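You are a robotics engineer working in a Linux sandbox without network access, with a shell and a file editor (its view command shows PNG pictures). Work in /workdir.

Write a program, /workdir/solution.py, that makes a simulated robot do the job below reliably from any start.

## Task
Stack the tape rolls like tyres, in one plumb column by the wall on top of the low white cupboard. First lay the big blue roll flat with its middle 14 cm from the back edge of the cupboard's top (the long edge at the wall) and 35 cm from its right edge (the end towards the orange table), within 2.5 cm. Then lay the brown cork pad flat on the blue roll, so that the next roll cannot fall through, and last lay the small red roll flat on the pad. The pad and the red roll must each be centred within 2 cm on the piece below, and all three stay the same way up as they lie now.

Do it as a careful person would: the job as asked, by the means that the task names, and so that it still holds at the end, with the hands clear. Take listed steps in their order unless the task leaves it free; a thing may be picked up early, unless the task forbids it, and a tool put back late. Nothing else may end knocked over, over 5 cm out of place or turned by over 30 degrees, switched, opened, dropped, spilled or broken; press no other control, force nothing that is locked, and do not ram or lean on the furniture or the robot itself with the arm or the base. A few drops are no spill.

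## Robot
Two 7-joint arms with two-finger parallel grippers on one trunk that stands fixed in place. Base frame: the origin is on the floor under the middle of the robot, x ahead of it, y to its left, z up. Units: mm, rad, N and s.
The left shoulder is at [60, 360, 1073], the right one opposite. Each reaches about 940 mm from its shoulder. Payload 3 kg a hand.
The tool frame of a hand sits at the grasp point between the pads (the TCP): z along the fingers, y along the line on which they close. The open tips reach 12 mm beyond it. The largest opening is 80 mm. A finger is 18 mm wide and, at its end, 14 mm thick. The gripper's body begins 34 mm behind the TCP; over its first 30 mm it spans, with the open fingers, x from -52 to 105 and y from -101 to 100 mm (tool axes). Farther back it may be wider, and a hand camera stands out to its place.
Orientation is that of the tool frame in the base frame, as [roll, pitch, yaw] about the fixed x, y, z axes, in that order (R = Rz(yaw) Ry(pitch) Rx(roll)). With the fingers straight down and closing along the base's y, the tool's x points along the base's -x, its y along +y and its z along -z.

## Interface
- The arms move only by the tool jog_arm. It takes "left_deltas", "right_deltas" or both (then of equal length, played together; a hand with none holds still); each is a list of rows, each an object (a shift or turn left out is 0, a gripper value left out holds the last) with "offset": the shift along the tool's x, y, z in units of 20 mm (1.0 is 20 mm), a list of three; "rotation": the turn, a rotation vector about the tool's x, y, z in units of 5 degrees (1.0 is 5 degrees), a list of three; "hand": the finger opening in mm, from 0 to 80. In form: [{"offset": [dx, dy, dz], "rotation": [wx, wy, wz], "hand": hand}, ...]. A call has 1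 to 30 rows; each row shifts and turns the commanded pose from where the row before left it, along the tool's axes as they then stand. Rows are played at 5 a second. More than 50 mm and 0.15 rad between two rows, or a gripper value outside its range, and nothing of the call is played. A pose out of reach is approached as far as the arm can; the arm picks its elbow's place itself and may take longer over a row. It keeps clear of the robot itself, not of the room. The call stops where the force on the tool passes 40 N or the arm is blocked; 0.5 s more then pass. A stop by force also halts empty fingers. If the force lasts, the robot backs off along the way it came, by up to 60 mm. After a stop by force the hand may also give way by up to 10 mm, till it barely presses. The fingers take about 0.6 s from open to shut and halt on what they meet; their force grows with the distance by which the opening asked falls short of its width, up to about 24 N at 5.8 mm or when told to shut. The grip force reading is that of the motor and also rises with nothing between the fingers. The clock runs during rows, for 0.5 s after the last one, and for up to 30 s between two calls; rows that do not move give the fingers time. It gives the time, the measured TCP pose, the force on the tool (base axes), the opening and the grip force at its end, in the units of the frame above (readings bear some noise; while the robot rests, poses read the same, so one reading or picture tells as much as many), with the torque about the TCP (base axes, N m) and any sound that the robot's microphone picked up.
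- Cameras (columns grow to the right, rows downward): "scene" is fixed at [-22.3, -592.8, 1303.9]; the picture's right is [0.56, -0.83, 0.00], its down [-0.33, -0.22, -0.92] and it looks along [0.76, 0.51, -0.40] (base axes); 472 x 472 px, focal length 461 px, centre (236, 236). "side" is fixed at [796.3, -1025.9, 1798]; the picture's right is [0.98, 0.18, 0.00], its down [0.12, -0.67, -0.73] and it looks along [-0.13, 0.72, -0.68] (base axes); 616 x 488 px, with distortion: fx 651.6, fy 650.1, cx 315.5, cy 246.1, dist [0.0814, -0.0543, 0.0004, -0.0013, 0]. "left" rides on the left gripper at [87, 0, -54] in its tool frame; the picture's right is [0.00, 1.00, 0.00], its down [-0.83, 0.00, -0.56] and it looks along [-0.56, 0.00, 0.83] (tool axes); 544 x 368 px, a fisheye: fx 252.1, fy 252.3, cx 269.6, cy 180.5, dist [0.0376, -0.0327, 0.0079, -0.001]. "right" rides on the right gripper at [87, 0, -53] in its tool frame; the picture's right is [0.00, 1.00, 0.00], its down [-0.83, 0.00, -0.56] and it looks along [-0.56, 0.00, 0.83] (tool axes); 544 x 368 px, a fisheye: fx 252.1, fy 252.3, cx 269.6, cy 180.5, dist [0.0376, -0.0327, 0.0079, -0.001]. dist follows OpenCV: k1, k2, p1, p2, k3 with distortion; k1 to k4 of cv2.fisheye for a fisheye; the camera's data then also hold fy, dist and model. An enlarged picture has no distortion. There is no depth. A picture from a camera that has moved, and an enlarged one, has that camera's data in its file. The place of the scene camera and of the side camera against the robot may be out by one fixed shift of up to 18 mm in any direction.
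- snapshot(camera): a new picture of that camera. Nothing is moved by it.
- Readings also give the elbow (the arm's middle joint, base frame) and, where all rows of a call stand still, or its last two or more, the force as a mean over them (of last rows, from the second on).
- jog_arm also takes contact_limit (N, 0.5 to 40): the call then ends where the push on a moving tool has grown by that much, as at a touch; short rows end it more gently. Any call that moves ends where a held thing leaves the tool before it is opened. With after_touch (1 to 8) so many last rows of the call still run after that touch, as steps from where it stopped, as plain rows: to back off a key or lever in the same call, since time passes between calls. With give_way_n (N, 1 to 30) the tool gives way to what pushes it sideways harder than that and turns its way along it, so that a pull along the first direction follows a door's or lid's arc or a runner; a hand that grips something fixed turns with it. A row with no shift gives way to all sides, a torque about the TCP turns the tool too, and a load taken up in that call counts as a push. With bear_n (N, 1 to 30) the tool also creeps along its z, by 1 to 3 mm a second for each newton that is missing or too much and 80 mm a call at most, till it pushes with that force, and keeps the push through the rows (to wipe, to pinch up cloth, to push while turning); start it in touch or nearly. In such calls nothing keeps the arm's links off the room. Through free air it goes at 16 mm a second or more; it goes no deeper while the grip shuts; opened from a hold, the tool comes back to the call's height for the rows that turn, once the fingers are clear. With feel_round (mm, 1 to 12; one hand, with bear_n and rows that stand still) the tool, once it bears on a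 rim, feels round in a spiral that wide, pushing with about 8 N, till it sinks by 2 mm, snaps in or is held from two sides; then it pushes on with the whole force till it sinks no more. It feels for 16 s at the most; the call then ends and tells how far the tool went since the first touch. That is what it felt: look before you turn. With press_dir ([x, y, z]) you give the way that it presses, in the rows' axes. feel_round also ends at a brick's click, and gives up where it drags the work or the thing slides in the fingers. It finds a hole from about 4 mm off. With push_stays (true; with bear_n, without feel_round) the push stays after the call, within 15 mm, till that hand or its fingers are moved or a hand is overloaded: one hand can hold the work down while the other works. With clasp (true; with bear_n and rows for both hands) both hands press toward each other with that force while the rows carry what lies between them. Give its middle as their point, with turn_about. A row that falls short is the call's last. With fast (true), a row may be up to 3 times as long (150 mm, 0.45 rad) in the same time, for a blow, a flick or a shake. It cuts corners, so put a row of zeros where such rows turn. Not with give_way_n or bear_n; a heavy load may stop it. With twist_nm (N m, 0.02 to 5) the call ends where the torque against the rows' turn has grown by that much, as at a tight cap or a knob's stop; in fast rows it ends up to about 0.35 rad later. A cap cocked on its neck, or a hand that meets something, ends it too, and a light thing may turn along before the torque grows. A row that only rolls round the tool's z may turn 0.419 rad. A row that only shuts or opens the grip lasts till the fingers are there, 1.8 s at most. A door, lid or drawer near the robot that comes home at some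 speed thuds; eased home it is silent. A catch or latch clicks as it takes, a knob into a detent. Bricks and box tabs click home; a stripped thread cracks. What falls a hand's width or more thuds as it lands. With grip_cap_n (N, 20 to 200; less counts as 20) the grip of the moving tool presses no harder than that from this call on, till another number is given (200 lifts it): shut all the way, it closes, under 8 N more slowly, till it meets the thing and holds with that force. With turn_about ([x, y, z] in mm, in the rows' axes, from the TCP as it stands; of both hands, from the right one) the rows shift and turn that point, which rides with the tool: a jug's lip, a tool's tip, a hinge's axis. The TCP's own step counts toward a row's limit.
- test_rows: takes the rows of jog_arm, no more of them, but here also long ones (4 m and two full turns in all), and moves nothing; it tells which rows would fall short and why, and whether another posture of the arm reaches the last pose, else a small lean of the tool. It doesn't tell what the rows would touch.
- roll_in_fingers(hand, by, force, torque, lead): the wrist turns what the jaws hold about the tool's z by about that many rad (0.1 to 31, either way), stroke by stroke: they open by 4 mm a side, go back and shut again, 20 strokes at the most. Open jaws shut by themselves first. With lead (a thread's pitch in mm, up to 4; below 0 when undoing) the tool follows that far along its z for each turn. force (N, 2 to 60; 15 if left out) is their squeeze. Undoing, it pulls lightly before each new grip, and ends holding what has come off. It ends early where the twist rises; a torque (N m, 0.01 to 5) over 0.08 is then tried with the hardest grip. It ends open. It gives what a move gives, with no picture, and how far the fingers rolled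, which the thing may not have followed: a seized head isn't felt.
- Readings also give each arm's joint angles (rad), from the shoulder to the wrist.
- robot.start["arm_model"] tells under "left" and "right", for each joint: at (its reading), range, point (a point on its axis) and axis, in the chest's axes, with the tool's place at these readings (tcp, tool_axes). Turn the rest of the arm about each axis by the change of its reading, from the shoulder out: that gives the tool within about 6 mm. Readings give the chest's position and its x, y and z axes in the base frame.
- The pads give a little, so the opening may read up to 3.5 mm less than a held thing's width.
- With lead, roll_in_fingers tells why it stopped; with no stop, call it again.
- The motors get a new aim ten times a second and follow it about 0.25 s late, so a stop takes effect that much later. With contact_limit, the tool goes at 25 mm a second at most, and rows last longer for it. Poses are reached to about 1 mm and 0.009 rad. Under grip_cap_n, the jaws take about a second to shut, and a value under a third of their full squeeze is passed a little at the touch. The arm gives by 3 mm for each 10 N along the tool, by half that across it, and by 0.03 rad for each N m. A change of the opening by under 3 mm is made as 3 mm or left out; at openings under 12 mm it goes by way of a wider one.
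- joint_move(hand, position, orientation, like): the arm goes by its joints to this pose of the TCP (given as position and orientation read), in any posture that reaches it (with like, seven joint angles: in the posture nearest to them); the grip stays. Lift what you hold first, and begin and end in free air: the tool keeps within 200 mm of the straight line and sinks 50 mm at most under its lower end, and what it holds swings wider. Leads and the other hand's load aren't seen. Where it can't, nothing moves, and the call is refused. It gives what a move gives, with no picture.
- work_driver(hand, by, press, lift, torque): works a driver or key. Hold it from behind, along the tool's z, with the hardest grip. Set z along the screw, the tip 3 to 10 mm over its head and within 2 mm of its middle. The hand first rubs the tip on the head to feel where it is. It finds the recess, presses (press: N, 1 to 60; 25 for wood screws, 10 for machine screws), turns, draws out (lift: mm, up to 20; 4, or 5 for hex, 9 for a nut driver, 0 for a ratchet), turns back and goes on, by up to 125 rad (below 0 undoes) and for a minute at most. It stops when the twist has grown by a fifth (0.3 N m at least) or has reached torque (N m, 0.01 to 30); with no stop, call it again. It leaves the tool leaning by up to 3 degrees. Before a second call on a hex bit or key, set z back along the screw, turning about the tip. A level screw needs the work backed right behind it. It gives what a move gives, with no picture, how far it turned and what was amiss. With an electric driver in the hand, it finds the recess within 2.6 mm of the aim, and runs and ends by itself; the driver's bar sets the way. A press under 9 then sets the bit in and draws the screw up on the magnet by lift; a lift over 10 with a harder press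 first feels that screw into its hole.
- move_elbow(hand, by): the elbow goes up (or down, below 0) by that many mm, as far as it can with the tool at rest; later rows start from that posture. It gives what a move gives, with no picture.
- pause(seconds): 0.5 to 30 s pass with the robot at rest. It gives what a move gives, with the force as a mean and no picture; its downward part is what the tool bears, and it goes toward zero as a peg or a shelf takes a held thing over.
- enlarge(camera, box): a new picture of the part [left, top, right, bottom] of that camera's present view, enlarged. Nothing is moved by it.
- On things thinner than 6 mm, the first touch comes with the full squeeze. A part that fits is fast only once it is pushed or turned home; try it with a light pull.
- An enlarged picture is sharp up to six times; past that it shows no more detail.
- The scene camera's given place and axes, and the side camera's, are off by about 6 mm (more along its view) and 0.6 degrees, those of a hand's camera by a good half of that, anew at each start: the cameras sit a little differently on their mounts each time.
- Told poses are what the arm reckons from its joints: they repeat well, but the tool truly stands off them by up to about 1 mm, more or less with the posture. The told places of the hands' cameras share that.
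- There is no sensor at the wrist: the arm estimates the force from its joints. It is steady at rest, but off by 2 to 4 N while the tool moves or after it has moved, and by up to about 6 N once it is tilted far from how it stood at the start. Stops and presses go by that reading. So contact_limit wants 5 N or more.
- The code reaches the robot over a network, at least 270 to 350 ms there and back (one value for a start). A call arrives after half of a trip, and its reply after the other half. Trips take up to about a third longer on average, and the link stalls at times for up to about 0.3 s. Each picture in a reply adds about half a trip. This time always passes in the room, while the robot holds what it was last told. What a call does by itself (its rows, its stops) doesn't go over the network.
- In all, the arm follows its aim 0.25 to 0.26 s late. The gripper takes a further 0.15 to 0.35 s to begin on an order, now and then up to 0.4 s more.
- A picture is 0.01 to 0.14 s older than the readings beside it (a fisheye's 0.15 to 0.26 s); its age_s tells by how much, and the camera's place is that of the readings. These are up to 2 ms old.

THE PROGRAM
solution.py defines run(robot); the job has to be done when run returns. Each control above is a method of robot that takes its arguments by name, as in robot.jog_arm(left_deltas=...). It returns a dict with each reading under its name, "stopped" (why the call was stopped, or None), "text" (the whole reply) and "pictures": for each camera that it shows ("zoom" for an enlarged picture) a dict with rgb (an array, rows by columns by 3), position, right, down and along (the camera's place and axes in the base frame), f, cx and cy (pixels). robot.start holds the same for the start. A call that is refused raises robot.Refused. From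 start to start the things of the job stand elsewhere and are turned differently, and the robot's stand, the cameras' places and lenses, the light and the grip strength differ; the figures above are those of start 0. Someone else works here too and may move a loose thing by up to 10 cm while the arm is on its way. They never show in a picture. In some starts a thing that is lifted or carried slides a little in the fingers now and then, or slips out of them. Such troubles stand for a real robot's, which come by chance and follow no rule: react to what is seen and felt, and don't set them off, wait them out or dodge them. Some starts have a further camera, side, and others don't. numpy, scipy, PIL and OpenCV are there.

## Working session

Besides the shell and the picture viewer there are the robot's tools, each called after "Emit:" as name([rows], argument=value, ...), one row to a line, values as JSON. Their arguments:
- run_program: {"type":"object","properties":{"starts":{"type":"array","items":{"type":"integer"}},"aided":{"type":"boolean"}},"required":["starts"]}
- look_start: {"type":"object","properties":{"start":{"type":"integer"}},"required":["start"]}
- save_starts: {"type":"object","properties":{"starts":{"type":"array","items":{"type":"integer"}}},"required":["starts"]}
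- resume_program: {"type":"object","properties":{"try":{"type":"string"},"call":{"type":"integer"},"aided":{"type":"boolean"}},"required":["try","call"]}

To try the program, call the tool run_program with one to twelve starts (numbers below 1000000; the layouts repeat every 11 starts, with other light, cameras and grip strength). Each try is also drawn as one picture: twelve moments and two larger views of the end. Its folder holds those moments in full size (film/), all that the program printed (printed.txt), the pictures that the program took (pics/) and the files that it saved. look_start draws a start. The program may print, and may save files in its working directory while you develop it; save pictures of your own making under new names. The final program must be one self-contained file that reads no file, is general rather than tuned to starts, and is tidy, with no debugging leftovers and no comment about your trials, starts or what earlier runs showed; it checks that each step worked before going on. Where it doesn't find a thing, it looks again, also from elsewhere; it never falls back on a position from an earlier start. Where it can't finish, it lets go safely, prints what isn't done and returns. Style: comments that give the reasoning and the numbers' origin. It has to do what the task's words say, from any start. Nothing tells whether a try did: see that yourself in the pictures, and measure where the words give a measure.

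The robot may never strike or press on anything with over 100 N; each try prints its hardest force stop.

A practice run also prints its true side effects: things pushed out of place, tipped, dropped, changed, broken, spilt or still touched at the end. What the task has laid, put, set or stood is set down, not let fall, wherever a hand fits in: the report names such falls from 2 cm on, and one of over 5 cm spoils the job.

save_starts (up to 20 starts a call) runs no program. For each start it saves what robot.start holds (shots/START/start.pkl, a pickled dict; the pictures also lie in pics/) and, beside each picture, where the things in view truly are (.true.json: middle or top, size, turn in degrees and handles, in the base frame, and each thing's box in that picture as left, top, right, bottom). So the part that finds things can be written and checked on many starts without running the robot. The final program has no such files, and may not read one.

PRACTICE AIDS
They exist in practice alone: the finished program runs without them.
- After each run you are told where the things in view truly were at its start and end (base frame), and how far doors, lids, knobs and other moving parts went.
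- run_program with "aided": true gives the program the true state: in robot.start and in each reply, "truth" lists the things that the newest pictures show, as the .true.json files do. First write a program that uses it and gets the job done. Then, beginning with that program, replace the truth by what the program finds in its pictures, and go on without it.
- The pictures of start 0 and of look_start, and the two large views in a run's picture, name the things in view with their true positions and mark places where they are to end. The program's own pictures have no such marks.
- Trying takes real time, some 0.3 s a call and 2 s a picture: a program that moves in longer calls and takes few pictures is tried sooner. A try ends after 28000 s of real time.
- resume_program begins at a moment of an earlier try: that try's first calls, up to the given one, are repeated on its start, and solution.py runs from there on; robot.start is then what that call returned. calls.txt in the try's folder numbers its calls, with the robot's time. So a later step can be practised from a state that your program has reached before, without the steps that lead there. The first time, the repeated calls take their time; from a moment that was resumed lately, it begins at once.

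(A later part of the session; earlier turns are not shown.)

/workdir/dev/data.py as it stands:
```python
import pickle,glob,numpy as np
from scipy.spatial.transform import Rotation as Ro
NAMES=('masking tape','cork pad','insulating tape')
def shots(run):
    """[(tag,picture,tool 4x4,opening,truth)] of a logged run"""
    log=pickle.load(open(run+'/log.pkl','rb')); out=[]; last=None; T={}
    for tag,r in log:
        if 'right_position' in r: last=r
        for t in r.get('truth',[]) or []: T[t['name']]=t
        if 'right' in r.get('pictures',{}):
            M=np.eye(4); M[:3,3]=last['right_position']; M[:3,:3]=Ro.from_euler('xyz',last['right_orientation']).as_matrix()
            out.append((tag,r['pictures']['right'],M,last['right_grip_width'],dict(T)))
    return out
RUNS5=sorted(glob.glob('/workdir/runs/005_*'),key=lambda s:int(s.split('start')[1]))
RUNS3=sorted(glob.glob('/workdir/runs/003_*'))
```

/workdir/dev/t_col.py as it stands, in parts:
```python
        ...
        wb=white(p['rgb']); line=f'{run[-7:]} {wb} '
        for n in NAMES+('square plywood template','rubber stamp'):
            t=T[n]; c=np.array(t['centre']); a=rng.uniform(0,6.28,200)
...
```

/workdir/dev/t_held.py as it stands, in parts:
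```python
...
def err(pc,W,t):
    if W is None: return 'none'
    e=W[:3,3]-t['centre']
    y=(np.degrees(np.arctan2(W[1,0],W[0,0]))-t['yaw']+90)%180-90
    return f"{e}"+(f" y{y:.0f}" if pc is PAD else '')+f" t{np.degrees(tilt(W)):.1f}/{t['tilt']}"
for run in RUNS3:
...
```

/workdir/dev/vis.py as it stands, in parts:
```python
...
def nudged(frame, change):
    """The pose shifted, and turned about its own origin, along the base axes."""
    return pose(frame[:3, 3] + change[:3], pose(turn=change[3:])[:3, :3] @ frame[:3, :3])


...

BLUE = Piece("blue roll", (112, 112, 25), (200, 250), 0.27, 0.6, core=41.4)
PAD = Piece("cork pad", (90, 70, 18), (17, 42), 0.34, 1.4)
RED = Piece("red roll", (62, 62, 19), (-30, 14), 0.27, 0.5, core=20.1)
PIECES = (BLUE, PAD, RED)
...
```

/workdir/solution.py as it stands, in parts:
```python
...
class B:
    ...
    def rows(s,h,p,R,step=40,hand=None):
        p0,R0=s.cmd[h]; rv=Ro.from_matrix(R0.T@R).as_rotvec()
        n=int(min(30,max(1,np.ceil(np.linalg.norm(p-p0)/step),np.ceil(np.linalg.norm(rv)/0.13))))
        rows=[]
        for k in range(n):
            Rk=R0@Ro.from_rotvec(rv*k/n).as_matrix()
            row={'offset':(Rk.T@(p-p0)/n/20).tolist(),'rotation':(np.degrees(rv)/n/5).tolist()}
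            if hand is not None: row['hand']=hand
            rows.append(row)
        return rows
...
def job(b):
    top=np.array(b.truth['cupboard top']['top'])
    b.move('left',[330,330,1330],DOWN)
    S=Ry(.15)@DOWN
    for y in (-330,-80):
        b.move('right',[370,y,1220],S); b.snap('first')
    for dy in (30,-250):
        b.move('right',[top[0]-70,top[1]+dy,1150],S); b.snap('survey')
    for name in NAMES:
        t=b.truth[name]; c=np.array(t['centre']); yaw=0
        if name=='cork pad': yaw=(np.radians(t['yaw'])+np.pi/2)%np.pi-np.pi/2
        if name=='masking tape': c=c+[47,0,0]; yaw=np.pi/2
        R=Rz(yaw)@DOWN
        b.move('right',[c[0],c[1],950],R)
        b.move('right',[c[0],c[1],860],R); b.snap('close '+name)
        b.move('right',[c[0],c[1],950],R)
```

View /workdir/dev/m.png

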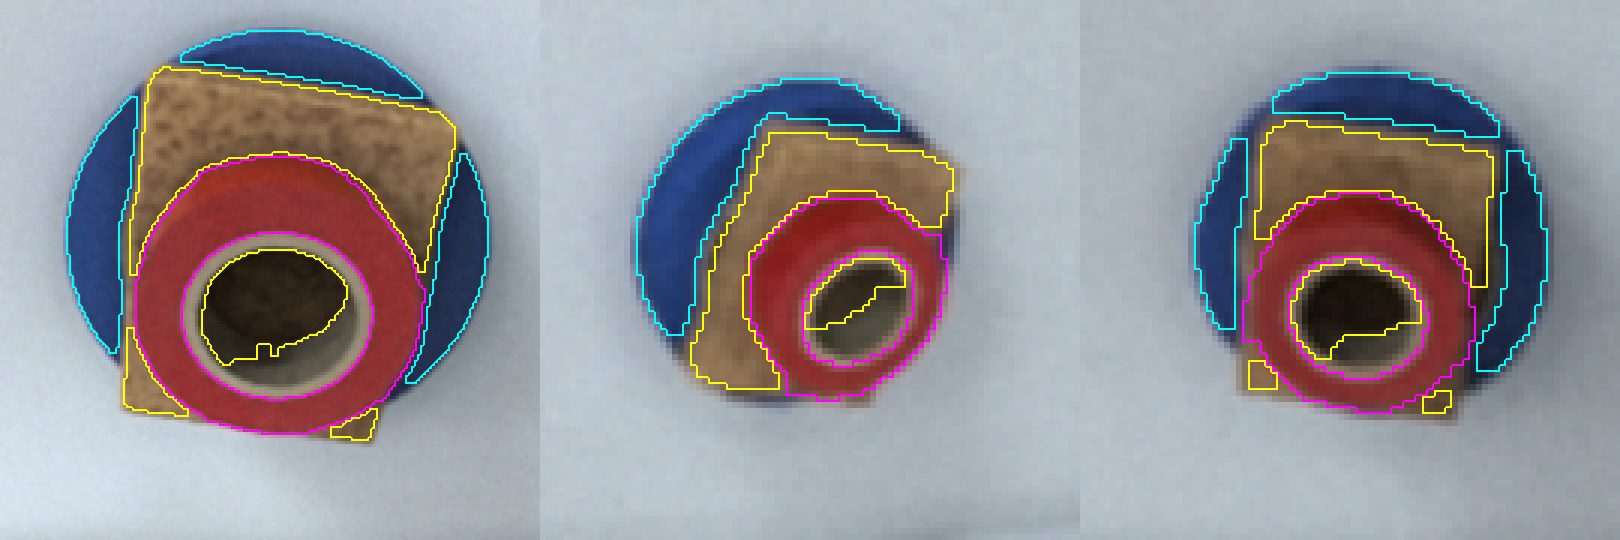

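```bash
cd /workdir && cat > dev/src.py <<'EOF'
"""Stack the blue roll, the cork pad and the red roll in one column on the white cupboard.

The right arm does the work, guided by its hand camera; the left arm is drawn back out of the way.
The program goes round one loop: look at the cupboard's top, work out the next step from where the
pieces lie now, do that step. A piece that slipped or was moved is thus simply found and taken again.

Lengths are in mm, angles in rad; a pose is a 4 x 4 matrix in the base frame.
"""
import itertools

import cv2
import numpy as np
from scipy import ndimage
from scipy.optimize import least_squares
from scipy.spatial.transform import Rotation

# From the task: the column's middle, measured from the back and the right edge of the top.
FROM_BACK, FROM_RIGHT = 140.0, 350.0
# The task allows 25 mm for the blue roll and 20 mm above it; the rest is left for measuring errors.
PLACE_TOLERANCE, CENTRE_TOLERANCE = 14.0, 11.0
MOST_STEPS = 16  # three are needed; the others are for slips and for pieces in the way


class GiveUp(Exception):
    """The job can't be taken further; the text says why."""


# ---------------------------------------------------------------------------------------- geometry

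UP = np.array([0.0, 0.0, 1.0])


def unit(vectors):
    return vectors / np.linalg.norm(vectors, axis=-1, keepdims=True)


def pose(position=(0, 0, 0), turn=(0, 0, 0)):
    """A pose from a position and a rotation vector or matrix."""
    frame = np.eye(4)
    frame[:3, 3] = position
    frame[:3, :3] = turn if np.ndim(turn) == 2 else cv2.Rodrigues(np.array(turn, float))[0]
    return frame


def apply(frame, points):
    return points @ frame[:3, :3].T + frame[:3, 3]


def within(frame, points):
    """The points in the frame's own coordinates."""
    return (points - frame[:3, 3]) @ frame[:3, :3]


def nudged(frame, shift=(0, 0, 0), turn=(0, 0, 0)):
    """The pose shifted, and turned about its own origin, along the base axes."""
    return pose(frame[:3, 3] + shift, pose(turn=turn)[:3, :3] @ frame[:3, :3])


def difference(start, end):
    """The shift and turn that nudge one pose into the other."""
    return end[:3, 3] - start[:3, 3], Rotation.from_matrix(end[:3, :3] @ start[:3, :3].T).as_rotvec()


def near(one, other, distance, angle):
    shift, turn = difference(one, other)
    return np.linalg.norm(shift) < distance and np.linalg.norm(turn) < angle


def line(corners, step):
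    """Poses at most one step, and 0.11 rad, apart along straight legs; without the first corner."""
    poses = []
    for start, end in zip(corners, corners[1:]):
        shift, turn = difference(start, end)
        count = int(np.ceil(max(np.linalg.norm(shift) / step, np.linalg.norm(turn) / 0.11) - 1e-6))
        poses += [nudged(start, shift * k / count, turn * k / count) for k in range(1, count + 1)]
    return poses


def tilt(frame):
    return np.arccos(np.clip(frame[2, 2], -1, 1))


def levelled(frame):
    """The pose after the least turn that makes its z axis plumb."""
    axis = np.cross(frame[:3, 2], UP)
    return nudged(frame, turn=axis * tilt(frame) / max(np.linalg.norm(axis), 1e-9))


def apart(one, other):
    """The distance of two points as seen from above."""
    return np.linalg.norm((one - other)[..., :2], axis=-1)


def circle(radius, z, count=48):
    angles = np.arange(count) * 2 * np.pi / count
    return np.column_stack([radius * np.cos(angles), radius * np.sin(angles), np.full(count, z)])


def lattice(xs, ys, zs):
    return np.array(list(itertools.product(xs, ys, zs)), float)


def plane(frame, xs, ys):
    """A grid of points in the frame's xy plane, indexed [x, y]."""
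    return apply(frame, np.dstack([*np.meshgrid(xs, ys, indexing="ij"), np.zeros((len(xs), len(ys)))]))


# ---------------------------------------------------------------------------------------- the hand

SHOULDER = np.array([60.0, -360.0, 1073.0])  # the right one
FULL_OPENING = 80.0
TIP_ROOM = 5.0  # between the fingertips and what a piece lies on; heights are measured to 2 mm


def hand_pose(position, heading=0.0, lean=0.0):
    """Fingers down and camera towards the robot, then leant about the closing line, then turned."""
    return pose(position, Rotation.from_euler("yz", (np.pi + lean, heading)).as_matrix())


def tip_depth(lean):
    """How far the fingertips (12 mm past the TCP, 18 mm wide) reach below the TCP."""
    return 12 * np.cos(lean) + 9 * abs(np.sin(lean))


def hand_boxes(opening):
    """The hand as boxes (low corner, high corner) in the tool frame, by the robot's description."""
    y = opening / 2
    finger = np.array([[(-9, y, -14), (9, y + 14, 12)], [(-12, y, -34), (12, y + 30, -14)]])
    body, camera = [(-52, -101, -110), (45, 101, -34)], [(45, -30, -110), (105, 30, -34)]
    wrist = [(-62, -62, -300), (62, 62, -110)]
    return np.array([*finger, *np.sort(finger * (1, -1, 1), axis=1), body, camera, wrist], float)


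def hand_corners(tool, opening=FULL_OPENING):
    return apply(tool, np.vstack([lattice(*box.T) for box in hand_boxes(opening)]))


def hand_clearance(tool, opening, points):
    boxes, points = hand_boxes(opening)[:, :, None], within(tool, points)
    outside = np.maximum(np.maximum(boxes[:, 0] - points, points - boxes[:, 1]), 0)
    return np.linalg.norm(outside, axis=2).min(initial=np.inf)


def strain(tool):
    """A cost for poses near the limits of the arm; infinite for those surely beyond them.

    At the height of a cupboard the wrist, 210 mm behind the TCP, can be 285 to 800 mm from the
    shoulder, and the last joint is mid-range when the camera side points at the shoulder."""
    out = (apply(tool, -210 * UP) - SHOULDER)[:2]
    radius = np.linalg.norm(out)
    twist = np.arccos(np.clip(unit(-tool[:2, 0]) @ out / radius, -1, 1))
    if not 270 < radius < 830 or twist > 2.0:
        return np.inf
    return max(315 - radius, radius - 770, 0) / 15 + twist ** 2 / 2


# -------------------------------------------------------------------------------------- the pieces


class Piece:
    """One of the three things to stack. Its frame sits in its middle, with z up.

    hues, saturation: its colour against a white top, in degrees and 0 to 1;
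    edge_bias: by how many pixels that colour ends short of the true outline;
    core: for a roll, the radius at which the coloured tape starts on its cardboard core;
    opening: of the fingers as they go round it; width: what the fingers read when they hold it."""

    def __init__(self, name, size, hues, saturation, edge_bias, opening, width, core=0.0):
        self.name, self.hues, self.saturation, self.edge_bias = name, hues, saturation, edge_bias
        self.opening, self.width, self.core = opening, width, core
        self.half = x, y, z = np.array(size) / 2
        self.height = 2 * z
        # corners span the convex outline; skin covers the surface closely enough to stop a finger.
        if core:
            self.radius = x
            self.corners = np.vstack([circle(x, z), circle(x, -z)])
            self.skin = np.vstack([self.corners, circle(x, 0), circle(core - 3, z), circle((x + core) / 2, z)])
        else:
            self.radius = np.hypot(x, y)
            self.corners = np.vstack([lattice((a - x, x - a), (b - y, y - b), (c - z, z - c))
                                      for a, b, c in 1.5 * (1 - np.eye(3))])  # the edges are bevelled
            self.skin = lattice(np.linspace(-x, x, 12), np.linspace(-y, y, 10), (-z, z))

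    def clearance(self, where, points):
        points = np.abs(within(where, points))
        if self.core:
            points[:, 0], points[:, 1] = np.hypot(points[:, 0], points[:, 1]), 0
        return np.linalg.norm(np.maximum(points - self.half, 0), axis=1).min(initial=np.inf)

    def foot(self, where):
        return apply(where, self.corners)[:, 2].min()

    def crown(self, where):
        return apply(where, self.corners)[:, 2].max()

    def grips(self):
        """(cost, hand pose in the piece's frame) for the ways to take it; plumb, deep and central is best."""
        headings = np.arange(24) * np.pi / 12
        if not self.core:  # across its short side, which alone fits the hand
            spots = [(abs(x) / 8, x, 0, heading) for x in (0, -10, 10, -20, 20) for heading in (0, np.pi)]
        elif 2 * self.radius < FULL_OPENING:  # round the outside
            spots = [(0, 0, 0, heading) for heading in headings]
        else:  # by its wall, one finger in the hole
            wall = (self.radius + self.core - 3) / 2
            spots = [(0, -r * np.sin(heading), r * np.cos(heading), heading)
                     for heading in headings for r in (wall, -wall)]
        for (cost, x, y, heading), lean, rise in itertools.product(spots, (0, -0.2, 0.2, -0.4, 0.4), (0, 4)):
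            z = TIP_ROOM + rise + tip_depth(lean) - self.half[2]
            yield cost + 6 * abs(lean) + rise, hand_pose((x, y, z), heading, lean)


# Sizes, colours and widths are measured on the things themselves.
BLUE = Piece("blue roll", (112, 112, 25), (200, 250), 0.27, 0.6, opening=44, width=17.5, core=41.4)
PAD = Piece("cork pad", (90, 70, 18), (17, 42), 0.34, 1.4, opening=80, width=69.5)
RED = Piece("red roll", (62, 62, 19), (-30, 14), 0.27, 0.5, opening=80, width=61.0, core=20.1)
PIECES = (BLUE, PAD, RED)  # from the bottom of the column up


# ---------------------------------------------------------------------------------------- pictures


def told_place(picture):
    return pose(picture["position"], np.column_stack([picture["right"], picture["down"], picture["along"]]))


class Camera:
    """The fisheye on the hand. Its mount is its pose in the tool frame."""

    # The middles of the black pads of the open fingers, as the camera sees them, in the tool frame.
    MARKS = np.array([(-1.6, -45.65, 4.1), (-1.6, 45.65, 4.1)])

    def __init__(self, picture, tool):
        self.told_mount = self.mount = np.linalg.inv(tool) @ told_place(picture)
        self.focal = np.array([picture["f"], picture["fy"]])
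        self.centre = np.array([picture["cx"], picture["cy"]])
        self.terms = np.append(picture["dist"][::-1], 1.0)
        rows, columns = picture["rgb"].shape[:2]
        spots = (np.dstack(np.meshgrid(np.arange(columns), np.arange(rows))) - self.centre) / self.focal
        radius = np.linalg.norm(spots, axis=2) + 1e-9
        table = np.linspace(0, 1.4, 1400)
        angle = np.interp(radius, self.bend(table), table)
        self.rays = np.dstack([spots * (np.sin(angle) / radius)[..., None], np.cos(angle)])

    def bend(self, angle):
        return angle * np.polyval(self.terms, angle ** 2)

    def pixels(self, place, points):
        points = within(place, points)
        radius = np.hypot(points[..., 0], points[..., 1]) + 1e-9
        angle = np.minimum(np.arctan2(radius, points[..., 2]), 1.4)
        return points[..., :2] * (self.bend(angle) / radius)[..., None] * self.focal + self.centre

    def calibrate(self, pictures):
        """Correct the mount by where the open fingers show; False if they don't stand out.

        The told mount is off by some 3 mm and 0.004 rad an axis, and the pad leaves only 5 mm a side.
        The fingers stay put while the room moves, so the lightest of all pictures sets them off best."""
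        greys = [cv2.GaussianBlur(picture["rgb"].max(2).astype(np.float32), (0, 0), 1) for picture in pictures]
        lightest = np.max([grey / np.median(grey[100:330, 150:400]) for grey in greys], axis=0)
        marks, areas = [], []
        for x, y in self.pixels(self.told_mount, self.MARKS).astype(int) - 50:
            window = lightest[y:y + 100, x:x + 100]
            dark = ndimage.binary_opening(window < np.percentile(window, (6, 60)).mean(), np.ones((7, 7)))
            count, _, stats, middles = cv2.connectedComponentsWithStats(dark.astype(np.uint8))
            if count < 2:
                return False
            largest = 1 + np.argmax(stats[1:, cv2.CC_STAT_AREA])
            marks.append(middles[largest] + (x, y))
            areas.append(stats[largest, cv2.CC_STAT_AREA])
        if min(areas) < 1000 or max(areas) > 1.08 * min(areas):  # clean pads are alike, near 1550 pixels
            return False

        def mount(change):
            return nudged(self.told_mount, 3.0 * change[:3], 0.004 * change[3:])

        def misses(change):  # the marks are good to half a pixel
            return np.append((self.pixels(mount(change), self.MARKS) - marks) / 0.5, change)

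        self.mount = mount(least_squares(misses, np.zeros(6)).x)
        return True


class View:
    """One picture: each pixel's ray, whether it shows the room (clear), and the pieces' colour masks."""

    def __init__(self, camera, picture, opening):
        tool = told_place(picture) @ np.linalg.inv(camera.told_mount)
        self.camera, self.tool, self.place = camera, tool, tool @ camera.mount
        self.eye = self.place[:3, 3]
        self.rays = camera.rays @ self.place[:3, :3].T

        # The image circle ends 1.07 rad off the axis; the hand's body fills the rays that run flatter
        # than 1 in 3 across the tool.
        in_tool = camera.rays @ camera.mount[:3, :3].T
        hidden = np.uint8((camera.rays[..., 2] < np.cos(1.07)) | (in_tool[..., 0] < -3 * in_tool[..., 2]))
        hidden[[0, -1]] = hidden[:, [0, -1]] = 1
        for finger in hand_boxes(opening)[:4].reshape(2, 4, 3):
            corners = np.vstack([lattice(*finger[:2].T), lattice(*finger[2:].T)])
            cv2.fillConvexPoly(hidden, cv2.convexHull(np.int32(self.pixels(apply(tool, corners)))), 1)
        self.clear = cv2.dilate(hidden, np.ones((9, 9), np.uint8)) == 0

        # The top and the walls are white, so the pale part of the picture tells the colour cast.
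        rgb = cv2.GaussianBlur(picture["rgb"].astype(np.float32), (0, 0), 0.7)
        room = rgb[self.clear]
        pale = room[(room.min(1) > 0.7 * room.max(1)) & (room.max(1) >= np.percentile(room.max(1), 40))]
        white = np.median(pale, axis=0) if len(pale) > 500 else room.mean()
        hue, self.saturation, self.value = cv2.split(cv2.cvtColor(rgb / white, cv2.COLOR_RGB2HSV))
        hue = (hue + 60) % 360 - 60
        self.masks, square = {}, np.ones((3, 3))
        for piece in PIECES:
            mask = (hue > piece.hues[0]) & (hue < piece.hues[1]) & (self.saturation > piece.saturation)
            mask &= self.value > 0.08  # black has no hue to speak of
            self.masks[piece] = ndimage.binary_opening(ndimage.binary_closing(mask, square), square)

    def pixels(self, points):
        return self.camera.pixels(self.place, points)

    def sample(self, image, points):
        """The image's values at a grid of points in the room; NaN where they aren't in sight."""
        spots = self.pixels(points).astype(np.float32)
        image = np.where(self.clear, image, np.nan).astype(np.float32)
        return cv2.remap(image, spots[..., 0], spots[..., 1], cv2.INTER_LINEAR, borderValue=np.nan)

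    def outside(self, corners, rays):
        """By how many pixels each ray passes outside the outline of a convex body."""
        towards = unit(corners - self.eye)
        axis = unit(towards.mean(0))
        across = unit(np.cross(axis, self.place[:3, 1]))
        flat = towards @ np.column_stack([across, np.cross(axis, across)]) / (towards @ axis)[:, None]
        ring = towards[cv2.convexHull(flat.astype(np.float32), returnPoints=False)[:, 0]]
        return (rays @ unit(np.cross(np.roll(ring, -1, axis=0), ring)).T).max(-1) * self.camera.focal[0]

    def off_colour(self, piece, where, rays):
        """The same for the coloured part of a piece, which leaves out a roll's core and hole."""
        off = self.outside(apply(where, piece.corners), rays)
        if piece.core:
            off = np.maximum(off, -self.outside(apply(where, circle(piece.core, piece.half[2])), rays))
        return off

    def around(self, piece, where, margin):
        towards = where[:3, 3] - self.eye
        sine = min((piece.radius + margin) / np.linalg.norm(towards), 0.95)
        return self.clear & (self.rays @ unit(towards) > np.sqrt(1 - sine ** 2))

    def hide(self, piece, where):
        """Blank out a piece that is found, so that its outline isn't taken for that of one below."""
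        region = self.around(piece, where, 15)
        self.clear[region] = self.outside(apply(where, piece.corners), self.rays[region]) > 3.5

    def edge_rays(self, piece, where):
        mask = self.masks[piece]
        rays = self.rays[mask & ~ndimage.binary_erosion(mask) & self.around(piece, where, 25)]
        return rays[::len(rays) // 250 + 1]

    def agreement(self, piece, where):
        """How many pixels (of every fourth) speak for the piece being there, and how many against."""
        region = self.around(piece, where, 15)
        region[::2] = region[:, ::2] = False
        seen = self.masks[piece][region]
        bare = ~np.any([mask[region] for mask in self.masks.values()], axis=0)
        off = self.off_colour(piece, where, self.rays[region])
        return np.sum(seen & (off < 1)), np.sum(seen & (off >= 1) | bare & (off < -1 - piece.edge_bias))

    def guesses(self, piece, levels):
        """A rough pose for each patch of the piece's colour that is about its size, were it lying at
        one of these heights. Without heights, the patch's apparent size gives its distance."""
        mask = self.masks[piece] & self.clear
        labels, count = ndimage.label(ndimage.binary_dilation(mask, iterations=2))
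        for label in range(1, count + 1):
            rays = self.rays[mask & (labels == label)]
            if len(rays) < 60 or rays[:, 2].max() > -0.2:
                continue
            rays = rays[::len(rays) // 400 + 1]
            distance = piece.radius / np.sin(np.arccos((rays @ rays.T).min()) / 2)
            for z in [level + piece.half[2] for level in levels] or [self.eye[2] + rays[:, 2].mean() * distance]:
                spots = self.eye + rays * ((z - self.eye[2]) / rays[:, 2:])
                middle, (length, width), degrees = cv2.minAreaRect(spots[:, :2].astype(np.float32))
                if 1.0 < max(length, width) / piece.half[0] < 3.6:
                    heading = 0 if piece.core else np.radians(degrees + 90 * (width > length))
                    yield pose((*middle, z), heading * UP)


def fit(piece, views, guess, lean=False, height_spread=30.0):
    """The pose near the guess at which the piece's outline best meets the edges of its colour.

    Gauss-Newton steps; edge points count less the farther off they lie, on a scale that shrinks from
    12 mm to a pixel. The spreads say how far the pose may stray from the guess."""
    edges = [(view, view.edge_rays(piece, guess)) for view in views]

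    def misses(change):
        where = nudged(guess, change[:3], change[3:])
        return np.concatenate([view.off_colour(piece, where, rays) for view, rays in edges]) + piece.edge_bias

    tilt_spread, turn_spread = 0.5 if lean else 1e-4, 1e-4 if piece.core else 1.0
    prior = np.diag(1 / np.square([50, 50, height_spread, tilt_spread, tilt_spread, turn_spread]))
    pixels_per_mm = max(view.camera.focal[0] / np.linalg.norm(view.eye - guess[:3, 3]) for view in views)
    change = np.zeros(6)
    for scale in [*np.geomspace(12 * pixels_per_mm, 1, 9), 1, 1]:
        miss = misses(change)
        slope = np.column_stack([(misses(change + step) - miss) / step.sum()
                                 for step in np.diag(np.repeat((0.3, 0.006), 3))])
        weighted = slope.T / (scale ** 2 + miss ** 2) / 4
        step = np.linalg.solve(weighted @ slope + prior, weighted @ miss + prior @ change)
        change -= step / max(1, np.linalg.norm(step[:3]) / 20, np.linalg.norm(step[3:]) / 0.3)
    return nudged(guess, change[:3], change[3:])


def match(piece, views, where):
    """0 to 1; the right pose gives over 0.9, the wooden stamp and the blue paper under 0.7."""
    hits, misses = np.sum([view.agreement(piece, where) for view in views], axis=0)
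    return hits / (hits + misses + 5)


GOOD_MATCH = 0.8


def locate(piece, views, levels=(), hint=None):
    """The piece's pose, or None. It may lie at one of the levels, or still at the hint."""
    best, best_match = None, 0.0
    hints = [] if hint is None else [hint]
    for guess in itertools.chain(hints, *(view.guesses(piece, levels) for view in views)):
        flat = fit(piece, views, levelled(guess))
        leaning = fit(piece, views, guess if tilt(guess) > 0.05 else flat, lean=True)
        # A tilt is believed from what the distance lets one tell: 0.06 rad close up, 0.16 from afar.
        unsure = 0.02 + min(np.linalg.norm(view.eye - flat[:3, 3]) for view in views) / 3000
        for where in [flat, leaning] if tilt(leaning) > unsure else [flat]:
            if (score := match(piece, views, where)) >= best_match:
                best, best_match = where, score
        if best_match > 0.93:
            break
    return best if best_match > GOOD_MATCH else None


# ------------------------------------------------------------------------------ the cupboard's top

STEP = 2.0  # between the lines that are tried as edges


def line_profile(views, frame, span, blur, order, share):
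    """For the lines x = 0, STEP, ... of the frame: the derivative of log brightness across the line
    that at least this share of the span of y shows. Things on the top are too short to count."""
    points = plane(frame, np.arange(0, 800, STEP), np.arange(*span, 2 * STEP))
    profiles = np.full((len(views), len(points)), np.nan)
    for view, profile in zip(views, profiles):
        image = cv2.blur(view.sample(np.log(view.value + 0.02), points), (5, 1))
        image = ndimage.gaussian_filter1d(image, blur / STEP, axis=0, order=order) * (blur / STEP) ** order
        image, counts = np.sort(image, axis=1), np.isfinite(image).sum(1)  # NaN sorts last
        rows = np.flatnonzero(counts > image.shape[1] / 2)
        low, high = (image[rows, (counts[rows] * part).astype(int)] for part in (1 - share, share))
        profile[rows] = np.maximum(low, 0) + np.minimum(high, 0)
    return np.ma.median(np.ma.masked_invalid(profiles), axis=0).filled(0)


def free_edge(views, frame, span):
    """How far along x the top ends in a sharp step, or NaN.

    True edges give 0.04 and more, shadows under 0.015, and a seam just inside an edge less than half
    of what the edge does."""
    strength = np.abs(line_profile(views, frame, span, 2.5, 1, 0.72))
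    if strength.max() < 0.022:
        return np.nan
    first = np.argmax(strength >= 0.022)
    first += np.argmax(strength[first:first + 15] > strength[first:first + 15].max() / 2)
    return STEP * (first + np.argmax(strength[first:first + 4]))


def wall_line(views, frame, span):
    """How dark the darkest line is, and how far along x. White meets white at the wall, with no step,
    but the corner lies in shade: it gives 0.014 and more, the bare top 0.002."""
    darkness = line_profile(views, frame, span, 6.0, 2, 0.5)
    return darkness.max(), STEP * np.argmax(darkness)


class Top:
    """The cupboard's top. Its frame sits at the back right corner, x into the wall, y to the left."""

    def __init__(self, frame, depth, length):
        self.frame, self.depth, self.length, self.level = frame, depth, length, frame[2, 3]

    @classmethod
    def find(cls, views, inside):
        """The top whose surface holds the point inside, or None."""
        frame = pose(inside)
        for turns in np.radians(np.arange(-20, 21, 2)), np.radians(np.arange(-1.5, 1.6, 0.5)):
            frame = max((nudged(frame, turn=turn * UP) for turn in turns),
                        key=lambda tried: wall_line(views, tried, (-250, 250))[0])
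        back = wall_line(views, frame, (-250, 250))[1]
        left = free_edge(views, nudged(frame, turn=np.pi / 2 * UP), (20 - back, 330 - back))
        right = free_edge(views, nudged(frame, turn=-np.pi / 2 * UP), (back - 330, back - 20))
        if not left + right > FROM_RIGHT + BLUE.radius:
            return None
        front = free_edge(views, nudged(frame, turn=np.pi * UP), (max(-left, -250), min(right, 250)))
        darkness, back = wall_line(views, frame, (20 - right, left - 20))
        back -= 2  # the shade is deepest in the gap just behind the edge
        if darkness < 0.008 or not FROM_BACK + BLUE.radius < back + front < left + right:
            return None
        return cls(frame @ pose((back, -right, 0)), back + front, left + right)

    def point(self, from_back, from_right, above=0.0):
        return apply(self.frame, np.array([-from_back, from_right, above]))

    def inset(self, points):
        """How far inside the outline the points lie."""
        x, y, _ = within(self.frame, points).T
        return np.min([-x, self.depth + x, y, self.length - y], axis=0)

    def wall_gap(self, tool):
        """Between the hand and the wall, less 6 mm for the error in the back edge."""
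        return -within(self.frame, hand_corners(tool))[:, 0].max() - 6

    def off_wall(self, tool):
        """The pose, drawn back if the hand would come too near the wall, as it may while it turns."""
        return nudged(tool, self.frame[:3, 0] * min(self.wall_gap(tool) - 3, 0))

    def bystanders(self, views):
        """Points that fill the other things on the top; the pieces must be hidden in the views.

        What all views show as coloured or dark at the top's level is a thing's foot. If single views
        show more beside it, the thing stands up, and it is as high as all views still agree on it."""
        cells = plane(self.frame, np.arange(8 - self.depth, -8, 4), np.arange(8, self.length - 8, 4))
        images = [(view.saturation > 0.16) | (view.value < 0.3) for view in views]

        def shown(height):
            samples = np.array([view.sample(image, cells + height * UP) for view, image in zip(views, images)])
            votes = np.sum(samples > 0.5, axis=0)
            return votes > 0, (votes > 1) & ~np.any(samples <= 0.5, axis=0)

        heights, square = np.arange(0, 150, 10), np.ones((3, 3))
        by_some, by_all = zip(*map(shown, heights))
        spill = ndimage.binary_opening(by_some[0] & ~by_all[0], square)
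        labels, count = ndimage.label(ndimage.binary_opening(by_all[0], square))
        points = [np.empty((0, 3))]
        for label in range(1, count + 1):
            foot, zs = labels == label, [4]
            grown = ndimage.binary_dilation(foot, iterations=2)
            if np.any(grown & spill):
                height = max(h for h, solid in zip(heights, by_all) if solid[foot].any())
                foot, zs = grown, np.arange(height + 15, 0, -12)
            points += [cells[::2, ::2][foot[::2, ::2]] + z * UP for z in zs]
        return np.vstack(points)


# ----------------------------------------------------------------------------------------- the arm


class Arm:
    """The right arm. Rows are relative to the commanded pose, so that pose is kept here as aim."""

    def __init__(self, robot):
        self.robot, self.reading = robot, robot.start
        self.aim = self.measured()

    def measured(self):
        turn = Rotation.from_euler("xyz", self.reading["right_orientation"]).as_matrix()
        return pose(self.reading["right_position"], turn)

    @property
    def opening(self):
        return self.reading["right_grip_width"]

    def rows(self, poses):
        steps = [np.linalg.inv(start) @ end for start, end in zip([self.aim, *poses], poses)]
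        return [{"offset": (step[:3, 3] / 20).tolist(),
                 "rotation": (Rotation.from_matrix(step[:3, :3]).as_rotvec(degrees=True) / 5).tolist()}
                for step in steps]

    def can_reach(self, poses):
        return "every row is in reach" in self.robot.test_rows(right_deltas=self.rows(poses))["text"]

    def follow(self, poses, **options):
        """Go through the poses, one a row; False if the arm was stopped or fell short."""
        for first in range(0, len(poses), 30):
            part = poses[first:first + 30]
            self.reading = self.robot.jog_arm(right_deltas=self.rows(part), **options)
            there = not self.reading["stopped"] and near(self.measured(), part[-1], 4, 0.03)
            self.aim = part[-1] if there else self.measured()
            if not there:
                return False
        return True

    def move(self, target, step, **options):
        return self.follow(line([self.aim, target], step), **options)

    def feel(self, target):
        """Creep to the target at 7.5 mm/s; True if the hand touched something on the way.

        Contacts are stiff and a stop acts 0.25 s late, so only this pace keeps a touch light.
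        The force reading wanders by up to 4 N, hence the limit of 6."""
        self.move(target, 1.5, contact_limit=6)
        return bool(self.reading["stopped"])

    def set_fingers(self, opening):
        self.reading = self.robot.jog_arm(right_deltas=[{"hand": float(opening)}, {}])

    def holds(self, piece):
        return abs(self.opening - piece.width) < 5

    def upright(self, hand, target):
        """Take either hand to a pose in free air, with the elbow straight above the line to it.
        Left to itself the elbow creeps outwards, towards the room and the joints' limits."""
        side = 1 if hand == "right" else -1
        x, y, _ = target[:3, 3] - SHOULDER * (1, side, 1)
        bearing = float(side * np.arctan2(y, x))
        self.reading = self.robot.joint_move(
            hand=hand, position=target[:3, 3].tolist(), like=[bearing, 0, 0, 2.0, 0, 1.2, bearing],
            orientation=Rotation.from_matrix(target[:3, :3]).as_euler("xyz").tolist())
        if hand == "right":
            self.aim = self.measured() if self.reading["stopped"] else target

    def picture(self):
        return self.robot.snapshot(camera="right")["pictures"]["right"]


# ----------------------------------------------------------------------------------------- the job

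# The left hand waits high up before its own shoulder, where the right one never has to go.
LEFT_REST = hand_pose((380, 290, 1300))
# Until the cupboard is found the hand stays near the robot, above shoulder height, looking ahead.
LOOK_LEAN = 0.15
FIRST_LOOKS = ((370, -330, 1220), (370, -80, 1220), (440, -220, 1280), (370, -520, 1250), (370, 20, 1250))
TRAVEL_HEIGHT = 150.0  # of the empty hand's TCP above the top: over the column and the stamp
LOOK_GAP = 15.0  # fingertips above a piece for the last look before taking it
CARRY_HEIGHT = 20.0  # low, so that a piece that slips lands flat and stays there
CARRY_ROOM = 11.0  # between what is carried and anything it passes
LEAST_ROOM = 3.0  # between the hand and other things when it takes or sets down a piece


class Job:
    def __init__(self, robot):
        self.arm = Arm(robot)
        self.camera = Camera(robot.start["pictures"]["right"], self.arm.aim)
        self.top = self.held = None
        self.places = {}  # the pose of each piece when it was last seen
        self.bystanders = np.empty((0, 3))

    def do(self):
        self.arm.upright("left", LEFT_REST)
        self.find_top()
        for _ in range(MOST_STEPS):
            if not self.undone():
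                return
            self.transfer(*self.next_step())
            self.survey()
        if self.undone():
            raise GiveUp("too many tries went wrong")

    # Looking

    def view(self):
        return View(self.camera, self.arm.picture(), self.arm.opening)

    def levels(self, piece):
        """The heights at which the piece may lie: on the top, or on the pieces before it."""
        return list(self.top.level + np.cumsum([0] + [below.height for below in PIECES[:PIECES.index(piece)]]))

    def find_top(self):
        """Find the top's height from the blue roll on it, then its edges; then again from nearer."""
        self.arm.set_fingers(FULL_OPENING)
        pictures, calibrated = [], False
        for position in FIRST_LOOKS:
            self.arm.move(hand_pose(position, lean=LOOK_LEAN), 40)
            pictures.append(self.arm.picture())
            if len(pictures) < 2:
                continue
            calibrated = calibrated or self.camera.calibrate(pictures)
            views = [View(self.camera, picture, FULL_OPENING) for picture in pictures]
            if not calibrated and position != FIRST_LOOKS[-1] or (blue := locate(BLUE, views)) is None:
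                continue
            level = BLUE.foot(blue)
            found = [blue] + [locate(piece, views, [level]) for piece in (PAD, RED)]
            middle = np.mean([where[:2, 3] for where in found if where is not None], axis=0)
            if top := Top.find(views, (*middle, level)):
                self.top = top
                break
        else:
            raise GiveUp("the blue roll or the edges of the cupboard's top are not to be seen")
        views += self.survey()
        level = np.median([piece.foot(where) for piece, where in self.places.items()])
        self.top = Top.find(views, (*middle, level)) or self.top

    def viewpoints(self):
        """Two poses that show the whole top from well apart, then others for what those miss."""
        usual = sorted((FROM_RIGHT + 80, FROM_RIGHT - 200),
                       key=lambda from_right: apart(self.top.point(270, from_right), self.arm.aim[:3, 3]))
        spots = [(270, from_right, 350) for from_right in usual]
        spots += [(240, FROM_RIGHT - 60, 260), (280, 60, 300), (290, FROM_RIGHT + 150, 300), (200, FROM_RIGHT, 220)]
        return [hand_pose(self.top.point(*spot), lean=LOOK_LEAN) for spot in spots]

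    def survey(self):
        """Find all that is on the top afresh, from further places if need be; gives the views."""
        pictures = []
        for viewpoint in self.viewpoints():
            if self.travel(viewpoint) and abs(self.arm.reading["right_joint angles"][2]) > 0.35:
                self.arm.upright("right", viewpoint)
            if self.arm.opening < FULL_OPENING - 3:
                self.arm.set_fingers(FULL_OPENING)
            pictures.append(self.arm.picture())
            if len(pictures) < 2:
                continue
            views = [View(self.camera, picture, FULL_OPENING) for picture in pictures[-2:]]
            missing = [piece.name for piece in reversed(PIECES) if not self.sight(piece, views)]
            if not missing:
                self.bystanders = self.top.bystanders(views)
                return views
        raise GiveUp(f"the {' and the '.join(missing)} can't be found on the cupboard")

    def sight(self, piece, views):
        """Note where the views show the piece, and hide it in them; False if they don't show it."""
        where = locate(piece, views, self.levels(piece), self.places.get(piece))
        if where is None or self.top.inset(where[:3, 3]) < -10:
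            return False
        self.places[piece] = where
        for view in views:
            view.hide(piece, where)
        return True

    # Deciding

    def target(self, piece):
        """Where the piece's middle belongs, given where the one below it lies now."""
        if piece is BLUE:
            return self.top.point(FROM_BACK, FROM_RIGHT, BLUE.half[2])
        below = PIECES[PIECES.index(piece) - 1]
        return np.append(self.places[below][:2, 3], self.levels(piece)[-1] + piece.half[2])

    def in_place(self, piece):
        where, target = self.places[piece], self.target(piece)
        tolerance = PLACE_TOLERANCE if piece is BLUE else CENTRE_TOLERANCE
        return apart(where[:3, 3], target) < tolerance and abs(where[2, 3] - target[2]) < 8 and tilt(where) < 0.25

    def undone(self):
        """The pieces from the lowest one that is out of place up."""
        return list(itertools.dropwhile(lambda piece: piece in self.places and self.in_place(piece), PIECES))

    def obstacles(self, *without):
        skins = [apply(where, piece.skin) for piece, where in self.places.items() if piece not in without]
        return np.vstack([self.bystanders, *skins])

    def lies_on(self, upper, lower):
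        """Whether lifting the lower piece would take the upper one along."""
        above, below = self.places[upper], self.places[lower]
        lifted = nudged(below, 6 * UP)
        return above[2, 3] > below[2, 3] + 4 and lower.clearance(lifted, apply(above, upper.skin)) < 1

    def next_step(self):
        """The piece to move now and where to: the next of the column, unless another is in its way."""
        piece, *later = self.undone()
        target = self.target(piece)
        blockers = [other for other in later
                    if apart(apply(self.places[other], other.skin), target).min() < piece.radius + 6]
        mover = blockers[-1] if blockers else piece
        while rider := next((other for other in PIECES if self.lies_on(other, mover)), None):
            mover = rider
        return mover, target if mover is piece else self.parking(mover)

    def parking(self, piece):
        """The nearest spot on the top with room for a hand all round, away from the column's place."""
        spots = plane(self.top.frame, np.arange(-self.top.depth, -FROM_BACK, 20), np.arange(0, self.top.length, 20))
        spots = spots.reshape(-1, 3) + piece.half[2] * UP
        others = np.vstack([self.obstacles(piece), self.target(BLUE) + BLUE.skin])
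        for room in 45, 25:
            for spot in spots[np.argsort(apart(spots, self.places[piece][:3, 3]))]:
                if (self.top.inset(spot) > piece.radius and 330 < apart(spot, SHOULDER) < 760
                        and apart(others, spot).min() > piece.radius + room):
                    return spot
        raise GiveUp(f"there is no free spot for the {piece.name}")

    def awkwardness(self, tool, opening, obstacles, floor):
        """A cost for a hand pose: its strain and its want of room; infinite if it can't be had.
        What stands beside the cupboard isn't mapped, so the hand stays within 100 mm of its ends."""
        if (cost := strain(tool)) == np.inf:
            return cost
        corners = hand_corners(tool, opening)
        along = within(self.top.frame, corners)[:, 1]
        room = min(hand_clearance(tool, opening, obstacles), self.top.wall_gap(tool))
        if room < LEAST_ROOM or corners[:, 2].min() < floor + LEAST_ROOM or \
                along.min() < -100 or along.max() > self.top.length + 100:
            return np.inf
        return cost + 30 / min(room, 30)

    def plan(self, piece, destination):
        """The hand's pose for taking the piece and the piece's pose at the destination, or None."""
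        where = self.places[piece]
        others = self.obstacles(piece)
        floor = min(self.top.level, piece.foot(where))
        takes = []
        for cost, grip in piece.grips():
            # A small cost for turning keeps the choice steady from one look to the next.
            cost += np.linalg.norm(difference(self.arm.aim, where @ grip)[1]) / 2
            takes.append((cost + self.awkwardness(where @ grip, piece.opening, others, floor), grip))
        takes = sorted((take for take in takes if take[0] < np.inf), key=lambda take: take[0])

        floor = destination[2] - piece.half[2]
        if floor > self.top.level + 5:
            others = others[others[:, 2] > floor + 5]
        plans = []
        for cost, grip in takes[:60]:
            ends = [(abs(turn), pose(destination, nudged(levelled(where), turn=turn * UP)[:3, :3]))
                    for turn in np.arange(-4, 5) * 0.4]
            more, end = min(((turn + self.awkwardness(end @ grip, piece.opening, others, floor), end)
                             for turn, end in ends), key=lambda option: option[0])
            plans.append((cost + more, where @ grip, end @ grip, end))
        for cost, take, put, end in sorted(plans, key=lambda option: option[0])[:15]:
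            if cost < np.inf and self.arm.can_reach([nudged(take, 80 * UP), take, nudged(put, 30 * UP), put]):
                return take, end
        return None

    def route(self, piece, grip, start, end):
        """Hand poses that carry the piece from start to just above end: as low as things allow, and
        rather round a thing than over it. Straight and bent ways are tried, and the cheapest taken."""
        others = self.obstacles(piece)
        shift, turn = difference(start, end)
        sideways = np.cross(UP, shift) / max(apart(shift, 0), 1.0)
        best, least = None, np.inf
        for bend, part in [(0, 0.5), *itertools.product((-45, 45, -90, 90, -135, 135), (0.3, 0.6))]:
            stations = [start, *line([start, nudged(start, part * shift + bend * sideways, part * turn), end], 15)]
            tools, cost = [], 0.0
            for where in stations:
                tool = self.top.off_wall(where @ grip)
                where = tool @ np.linalg.inv(grip)
                close = others[apart(others, tool[:3, 3]) < 160]
                lowest = lift = self.top.level + CARRY_HEIGHT - piece.foot(where)
                while min(piece.clearance(nudged(where, lift * UP), close),
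                          hand_clearance(nudged(tool, lift * UP), piece.width, close)) < CARRY_ROOM:
                    lift += 4
                tools.append(nudged(tool, lift * UP))
                cost += 1 + (lift - lowest) / 6 + min(strain(tool), 50) / 5 + 20 * (self.top.inset(where[:3, 3]) < 30)
                if cost > least:
                    break
            else:
                best, least = np.array(tools), cost
        # The arm lags and cuts corners, so it rises two stations early and sinks two late.
        heights = ndimage.maximum_filter1d(best[:, 2, 3], 5)
        heights[0] = max(heights[0], (start @ grip)[2, 3] + CARRY_ROOM)
        best[:, 2, 3] = heights
        return list(best)

    # Moving

    def travel(self, target):
        """Take the empty hand to a pose: straight if that is a small correction, else up and over."""
        if near(self.arm.aim, target, 15, 0.2):
            return self.arm.move(target, 15)
        height = self.top.level + TRAVEL_HEIGHT
        up, over = (nudged(tool, max(height - tool[2, 3], 0) * UP) for tool in (self.arm.aim, target))
        across = [self.top.off_wall(tool) for tool in line([up, over], 35)]
        return self.arm.follow(line([self.arm.aim, up], 25) + across + line([over, target], 25))

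    def transfer(self, piece, destination):
        """Move the piece there. Where a step goes wrong this ends with an empty hand, and the next
        survey tells how things stand."""
        origin = self.places[piece]
        if (end := self.take(piece, destination)) is None:
            return
        if self.carry(piece, end) and not self.centre(piece, end):
            self.carry(piece, levelled(origin))
        self.let_go()

    def take(self, piece, destination):
        """Grip the piece; gives the pose in which to set it down, or None if it isn't gripped well."""
        looked = False
        for _ in range(6):
            where = self.places[piece]
            if tilt(where) > 0.9:
                raise GiveUp(f"the {piece.name} stands on edge, and which side was up can't be told")
            if (plan := self.plan(piece, destination)) is None:
                raise GiveUp(f"the hand can't get round the {piece.name}")
            grasp, end = plan
            # The fingers go down square to the piece, from where their tips just clear it.
            tips = within(where, hand_corners(grasp, piece.opening))[:, 2].min()
            above = nudged(grasp, where[:3, 2] * (piece.half[2] - tips + LOOK_GAP))
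            if looked and near(self.arm.aim, above, 6, 0.1):
                break
            # The piece may be moved while the hand is on its way, so only a look from here counts.
            if not self.travel(above) or not (looked := self.sight(piece, [self.view()])):
                return None
        else:
            return None

        if piece.opening < FULL_OPENING:
            self.arm.set_fingers(piece.opening)
        self.arm.follow([above, nudged(above, where[:3, 2] * (5 - LOOK_GAP))])
        self.arm.feel(grasp)
        if near(self.arm.aim, grasp, 4, 0.05):
            self.arm.set_fingers(0)
            if self.arm.holds(piece) and self.see_held(piece, self.view()) and near(self.places[piece], where, 12, 0.4):
                return end
            self.held = None
            self.arm.set_fingers(piece.opening)
        self.arm.move(above, 8)
        return None

    def see_held(self, piece, view):
        """Measure how the piece sits in the fingers: held is (piece, the hand's pose in its frame)."""
        guess = self.places[piece] if self.held is None else self.arm.aim @ np.linalg.inv(self.held[1])
        where = fit(piece, [view], guess, lean=True)
        if match(piece, [view], where) < GOOD_MATCH:
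            return False
        self.places[piece], self.held = where, (piece, np.linalg.inv(where) @ self.arm.aim)
        view.hide(piece, where)
        return True

    def carry(self, piece, end):
        """Carry the held piece to just above that pose; False if it slipped or the arm was stopped."""
        grip = self.held[1]
        first, *others = self.route(piece, grip, self.arm.aim @ np.linalg.inv(grip), end)
        poses = line([self.arm.aim, first], 10) + line([first, *others], 25)
        return self.arm.follow(poses) and self.arm.holds(piece)

    def centre(self, piece, end):
        """The piece may have slid in the fingers, and the one below may have been moved: look, and
        bring the piece level and over its place. False if that place is gone."""
        view = self.view()
        self.see_held(piece, view)
        middle = end[:3, 3]
        if middle[2] - piece.half[2] > self.top.level + 5:
            below = PIECES[PIECES.index(piece) - 1]
            seen = fit(below, [view], levelled(self.places[below]), height_spread=1.0)
            if match(below, [view], seen) < 0.6 or apart(seen[:3, 3], middle) > 20:
                return False
            middle = seen[:3, 3]
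        grip = self.held[1]
        where = self.arm.aim @ np.linalg.inv(grip)
        target = pose((*middle[:2], where[2, 3]), levelled(where)[:3, :3]) @ grip
        self.arm.move(self.top.off_wall(target), 10)
        return True

    def let_go(self):
        """Set down what the hand holds on whatever is below it, and draw the fingers clear."""
        if self.held and self.arm.holds(self.held[0]):
            piece, grip = self.held
            drop = piece.foot(self.arm.aim @ np.linalg.inv(grip)) - self.top.level
            self.arm.feel(nudged(self.arm.aim, -(drop + 6) * UP))
            self.places[piece] = self.arm.aim @ np.linalg.inv(grip)
            self.arm.set_fingers(piece.opening)
        self.held = None
        self.arm.move(nudged(self.arm.aim, 30 * UP), 8)


def run(robot):
    job = Job(robot)
    try:
        job.do()
        print("Done: the blue roll, the cork pad and the red roll stand in one column.")
    except (GiveUp, robot.Refused) as trouble:
        if job.held:
            job.let_go()
        print(f"Stopped: {trouble}. Not in place: {', '.join(piece.name for piece in job.undone())}.")
EOF
cat > dev/tail.py <<'EOF'


# ===== development logging (not part of the final program) =====
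import pickle as _pk, time as _tm, traceback as _tb
np.set_printoptions(precision=1, suppress=True, linewidth=200)
_LOG = []; _TXT = []
def _say(*a): _TXT.append(' '.join(str(x) for x in a))
class _Rec:
    def __init__(s, r): s._r = r; s.start = r.start; s.Refused = r.Refused; _LOG.append(('start', r.start))
    def __getattr__(s, n):
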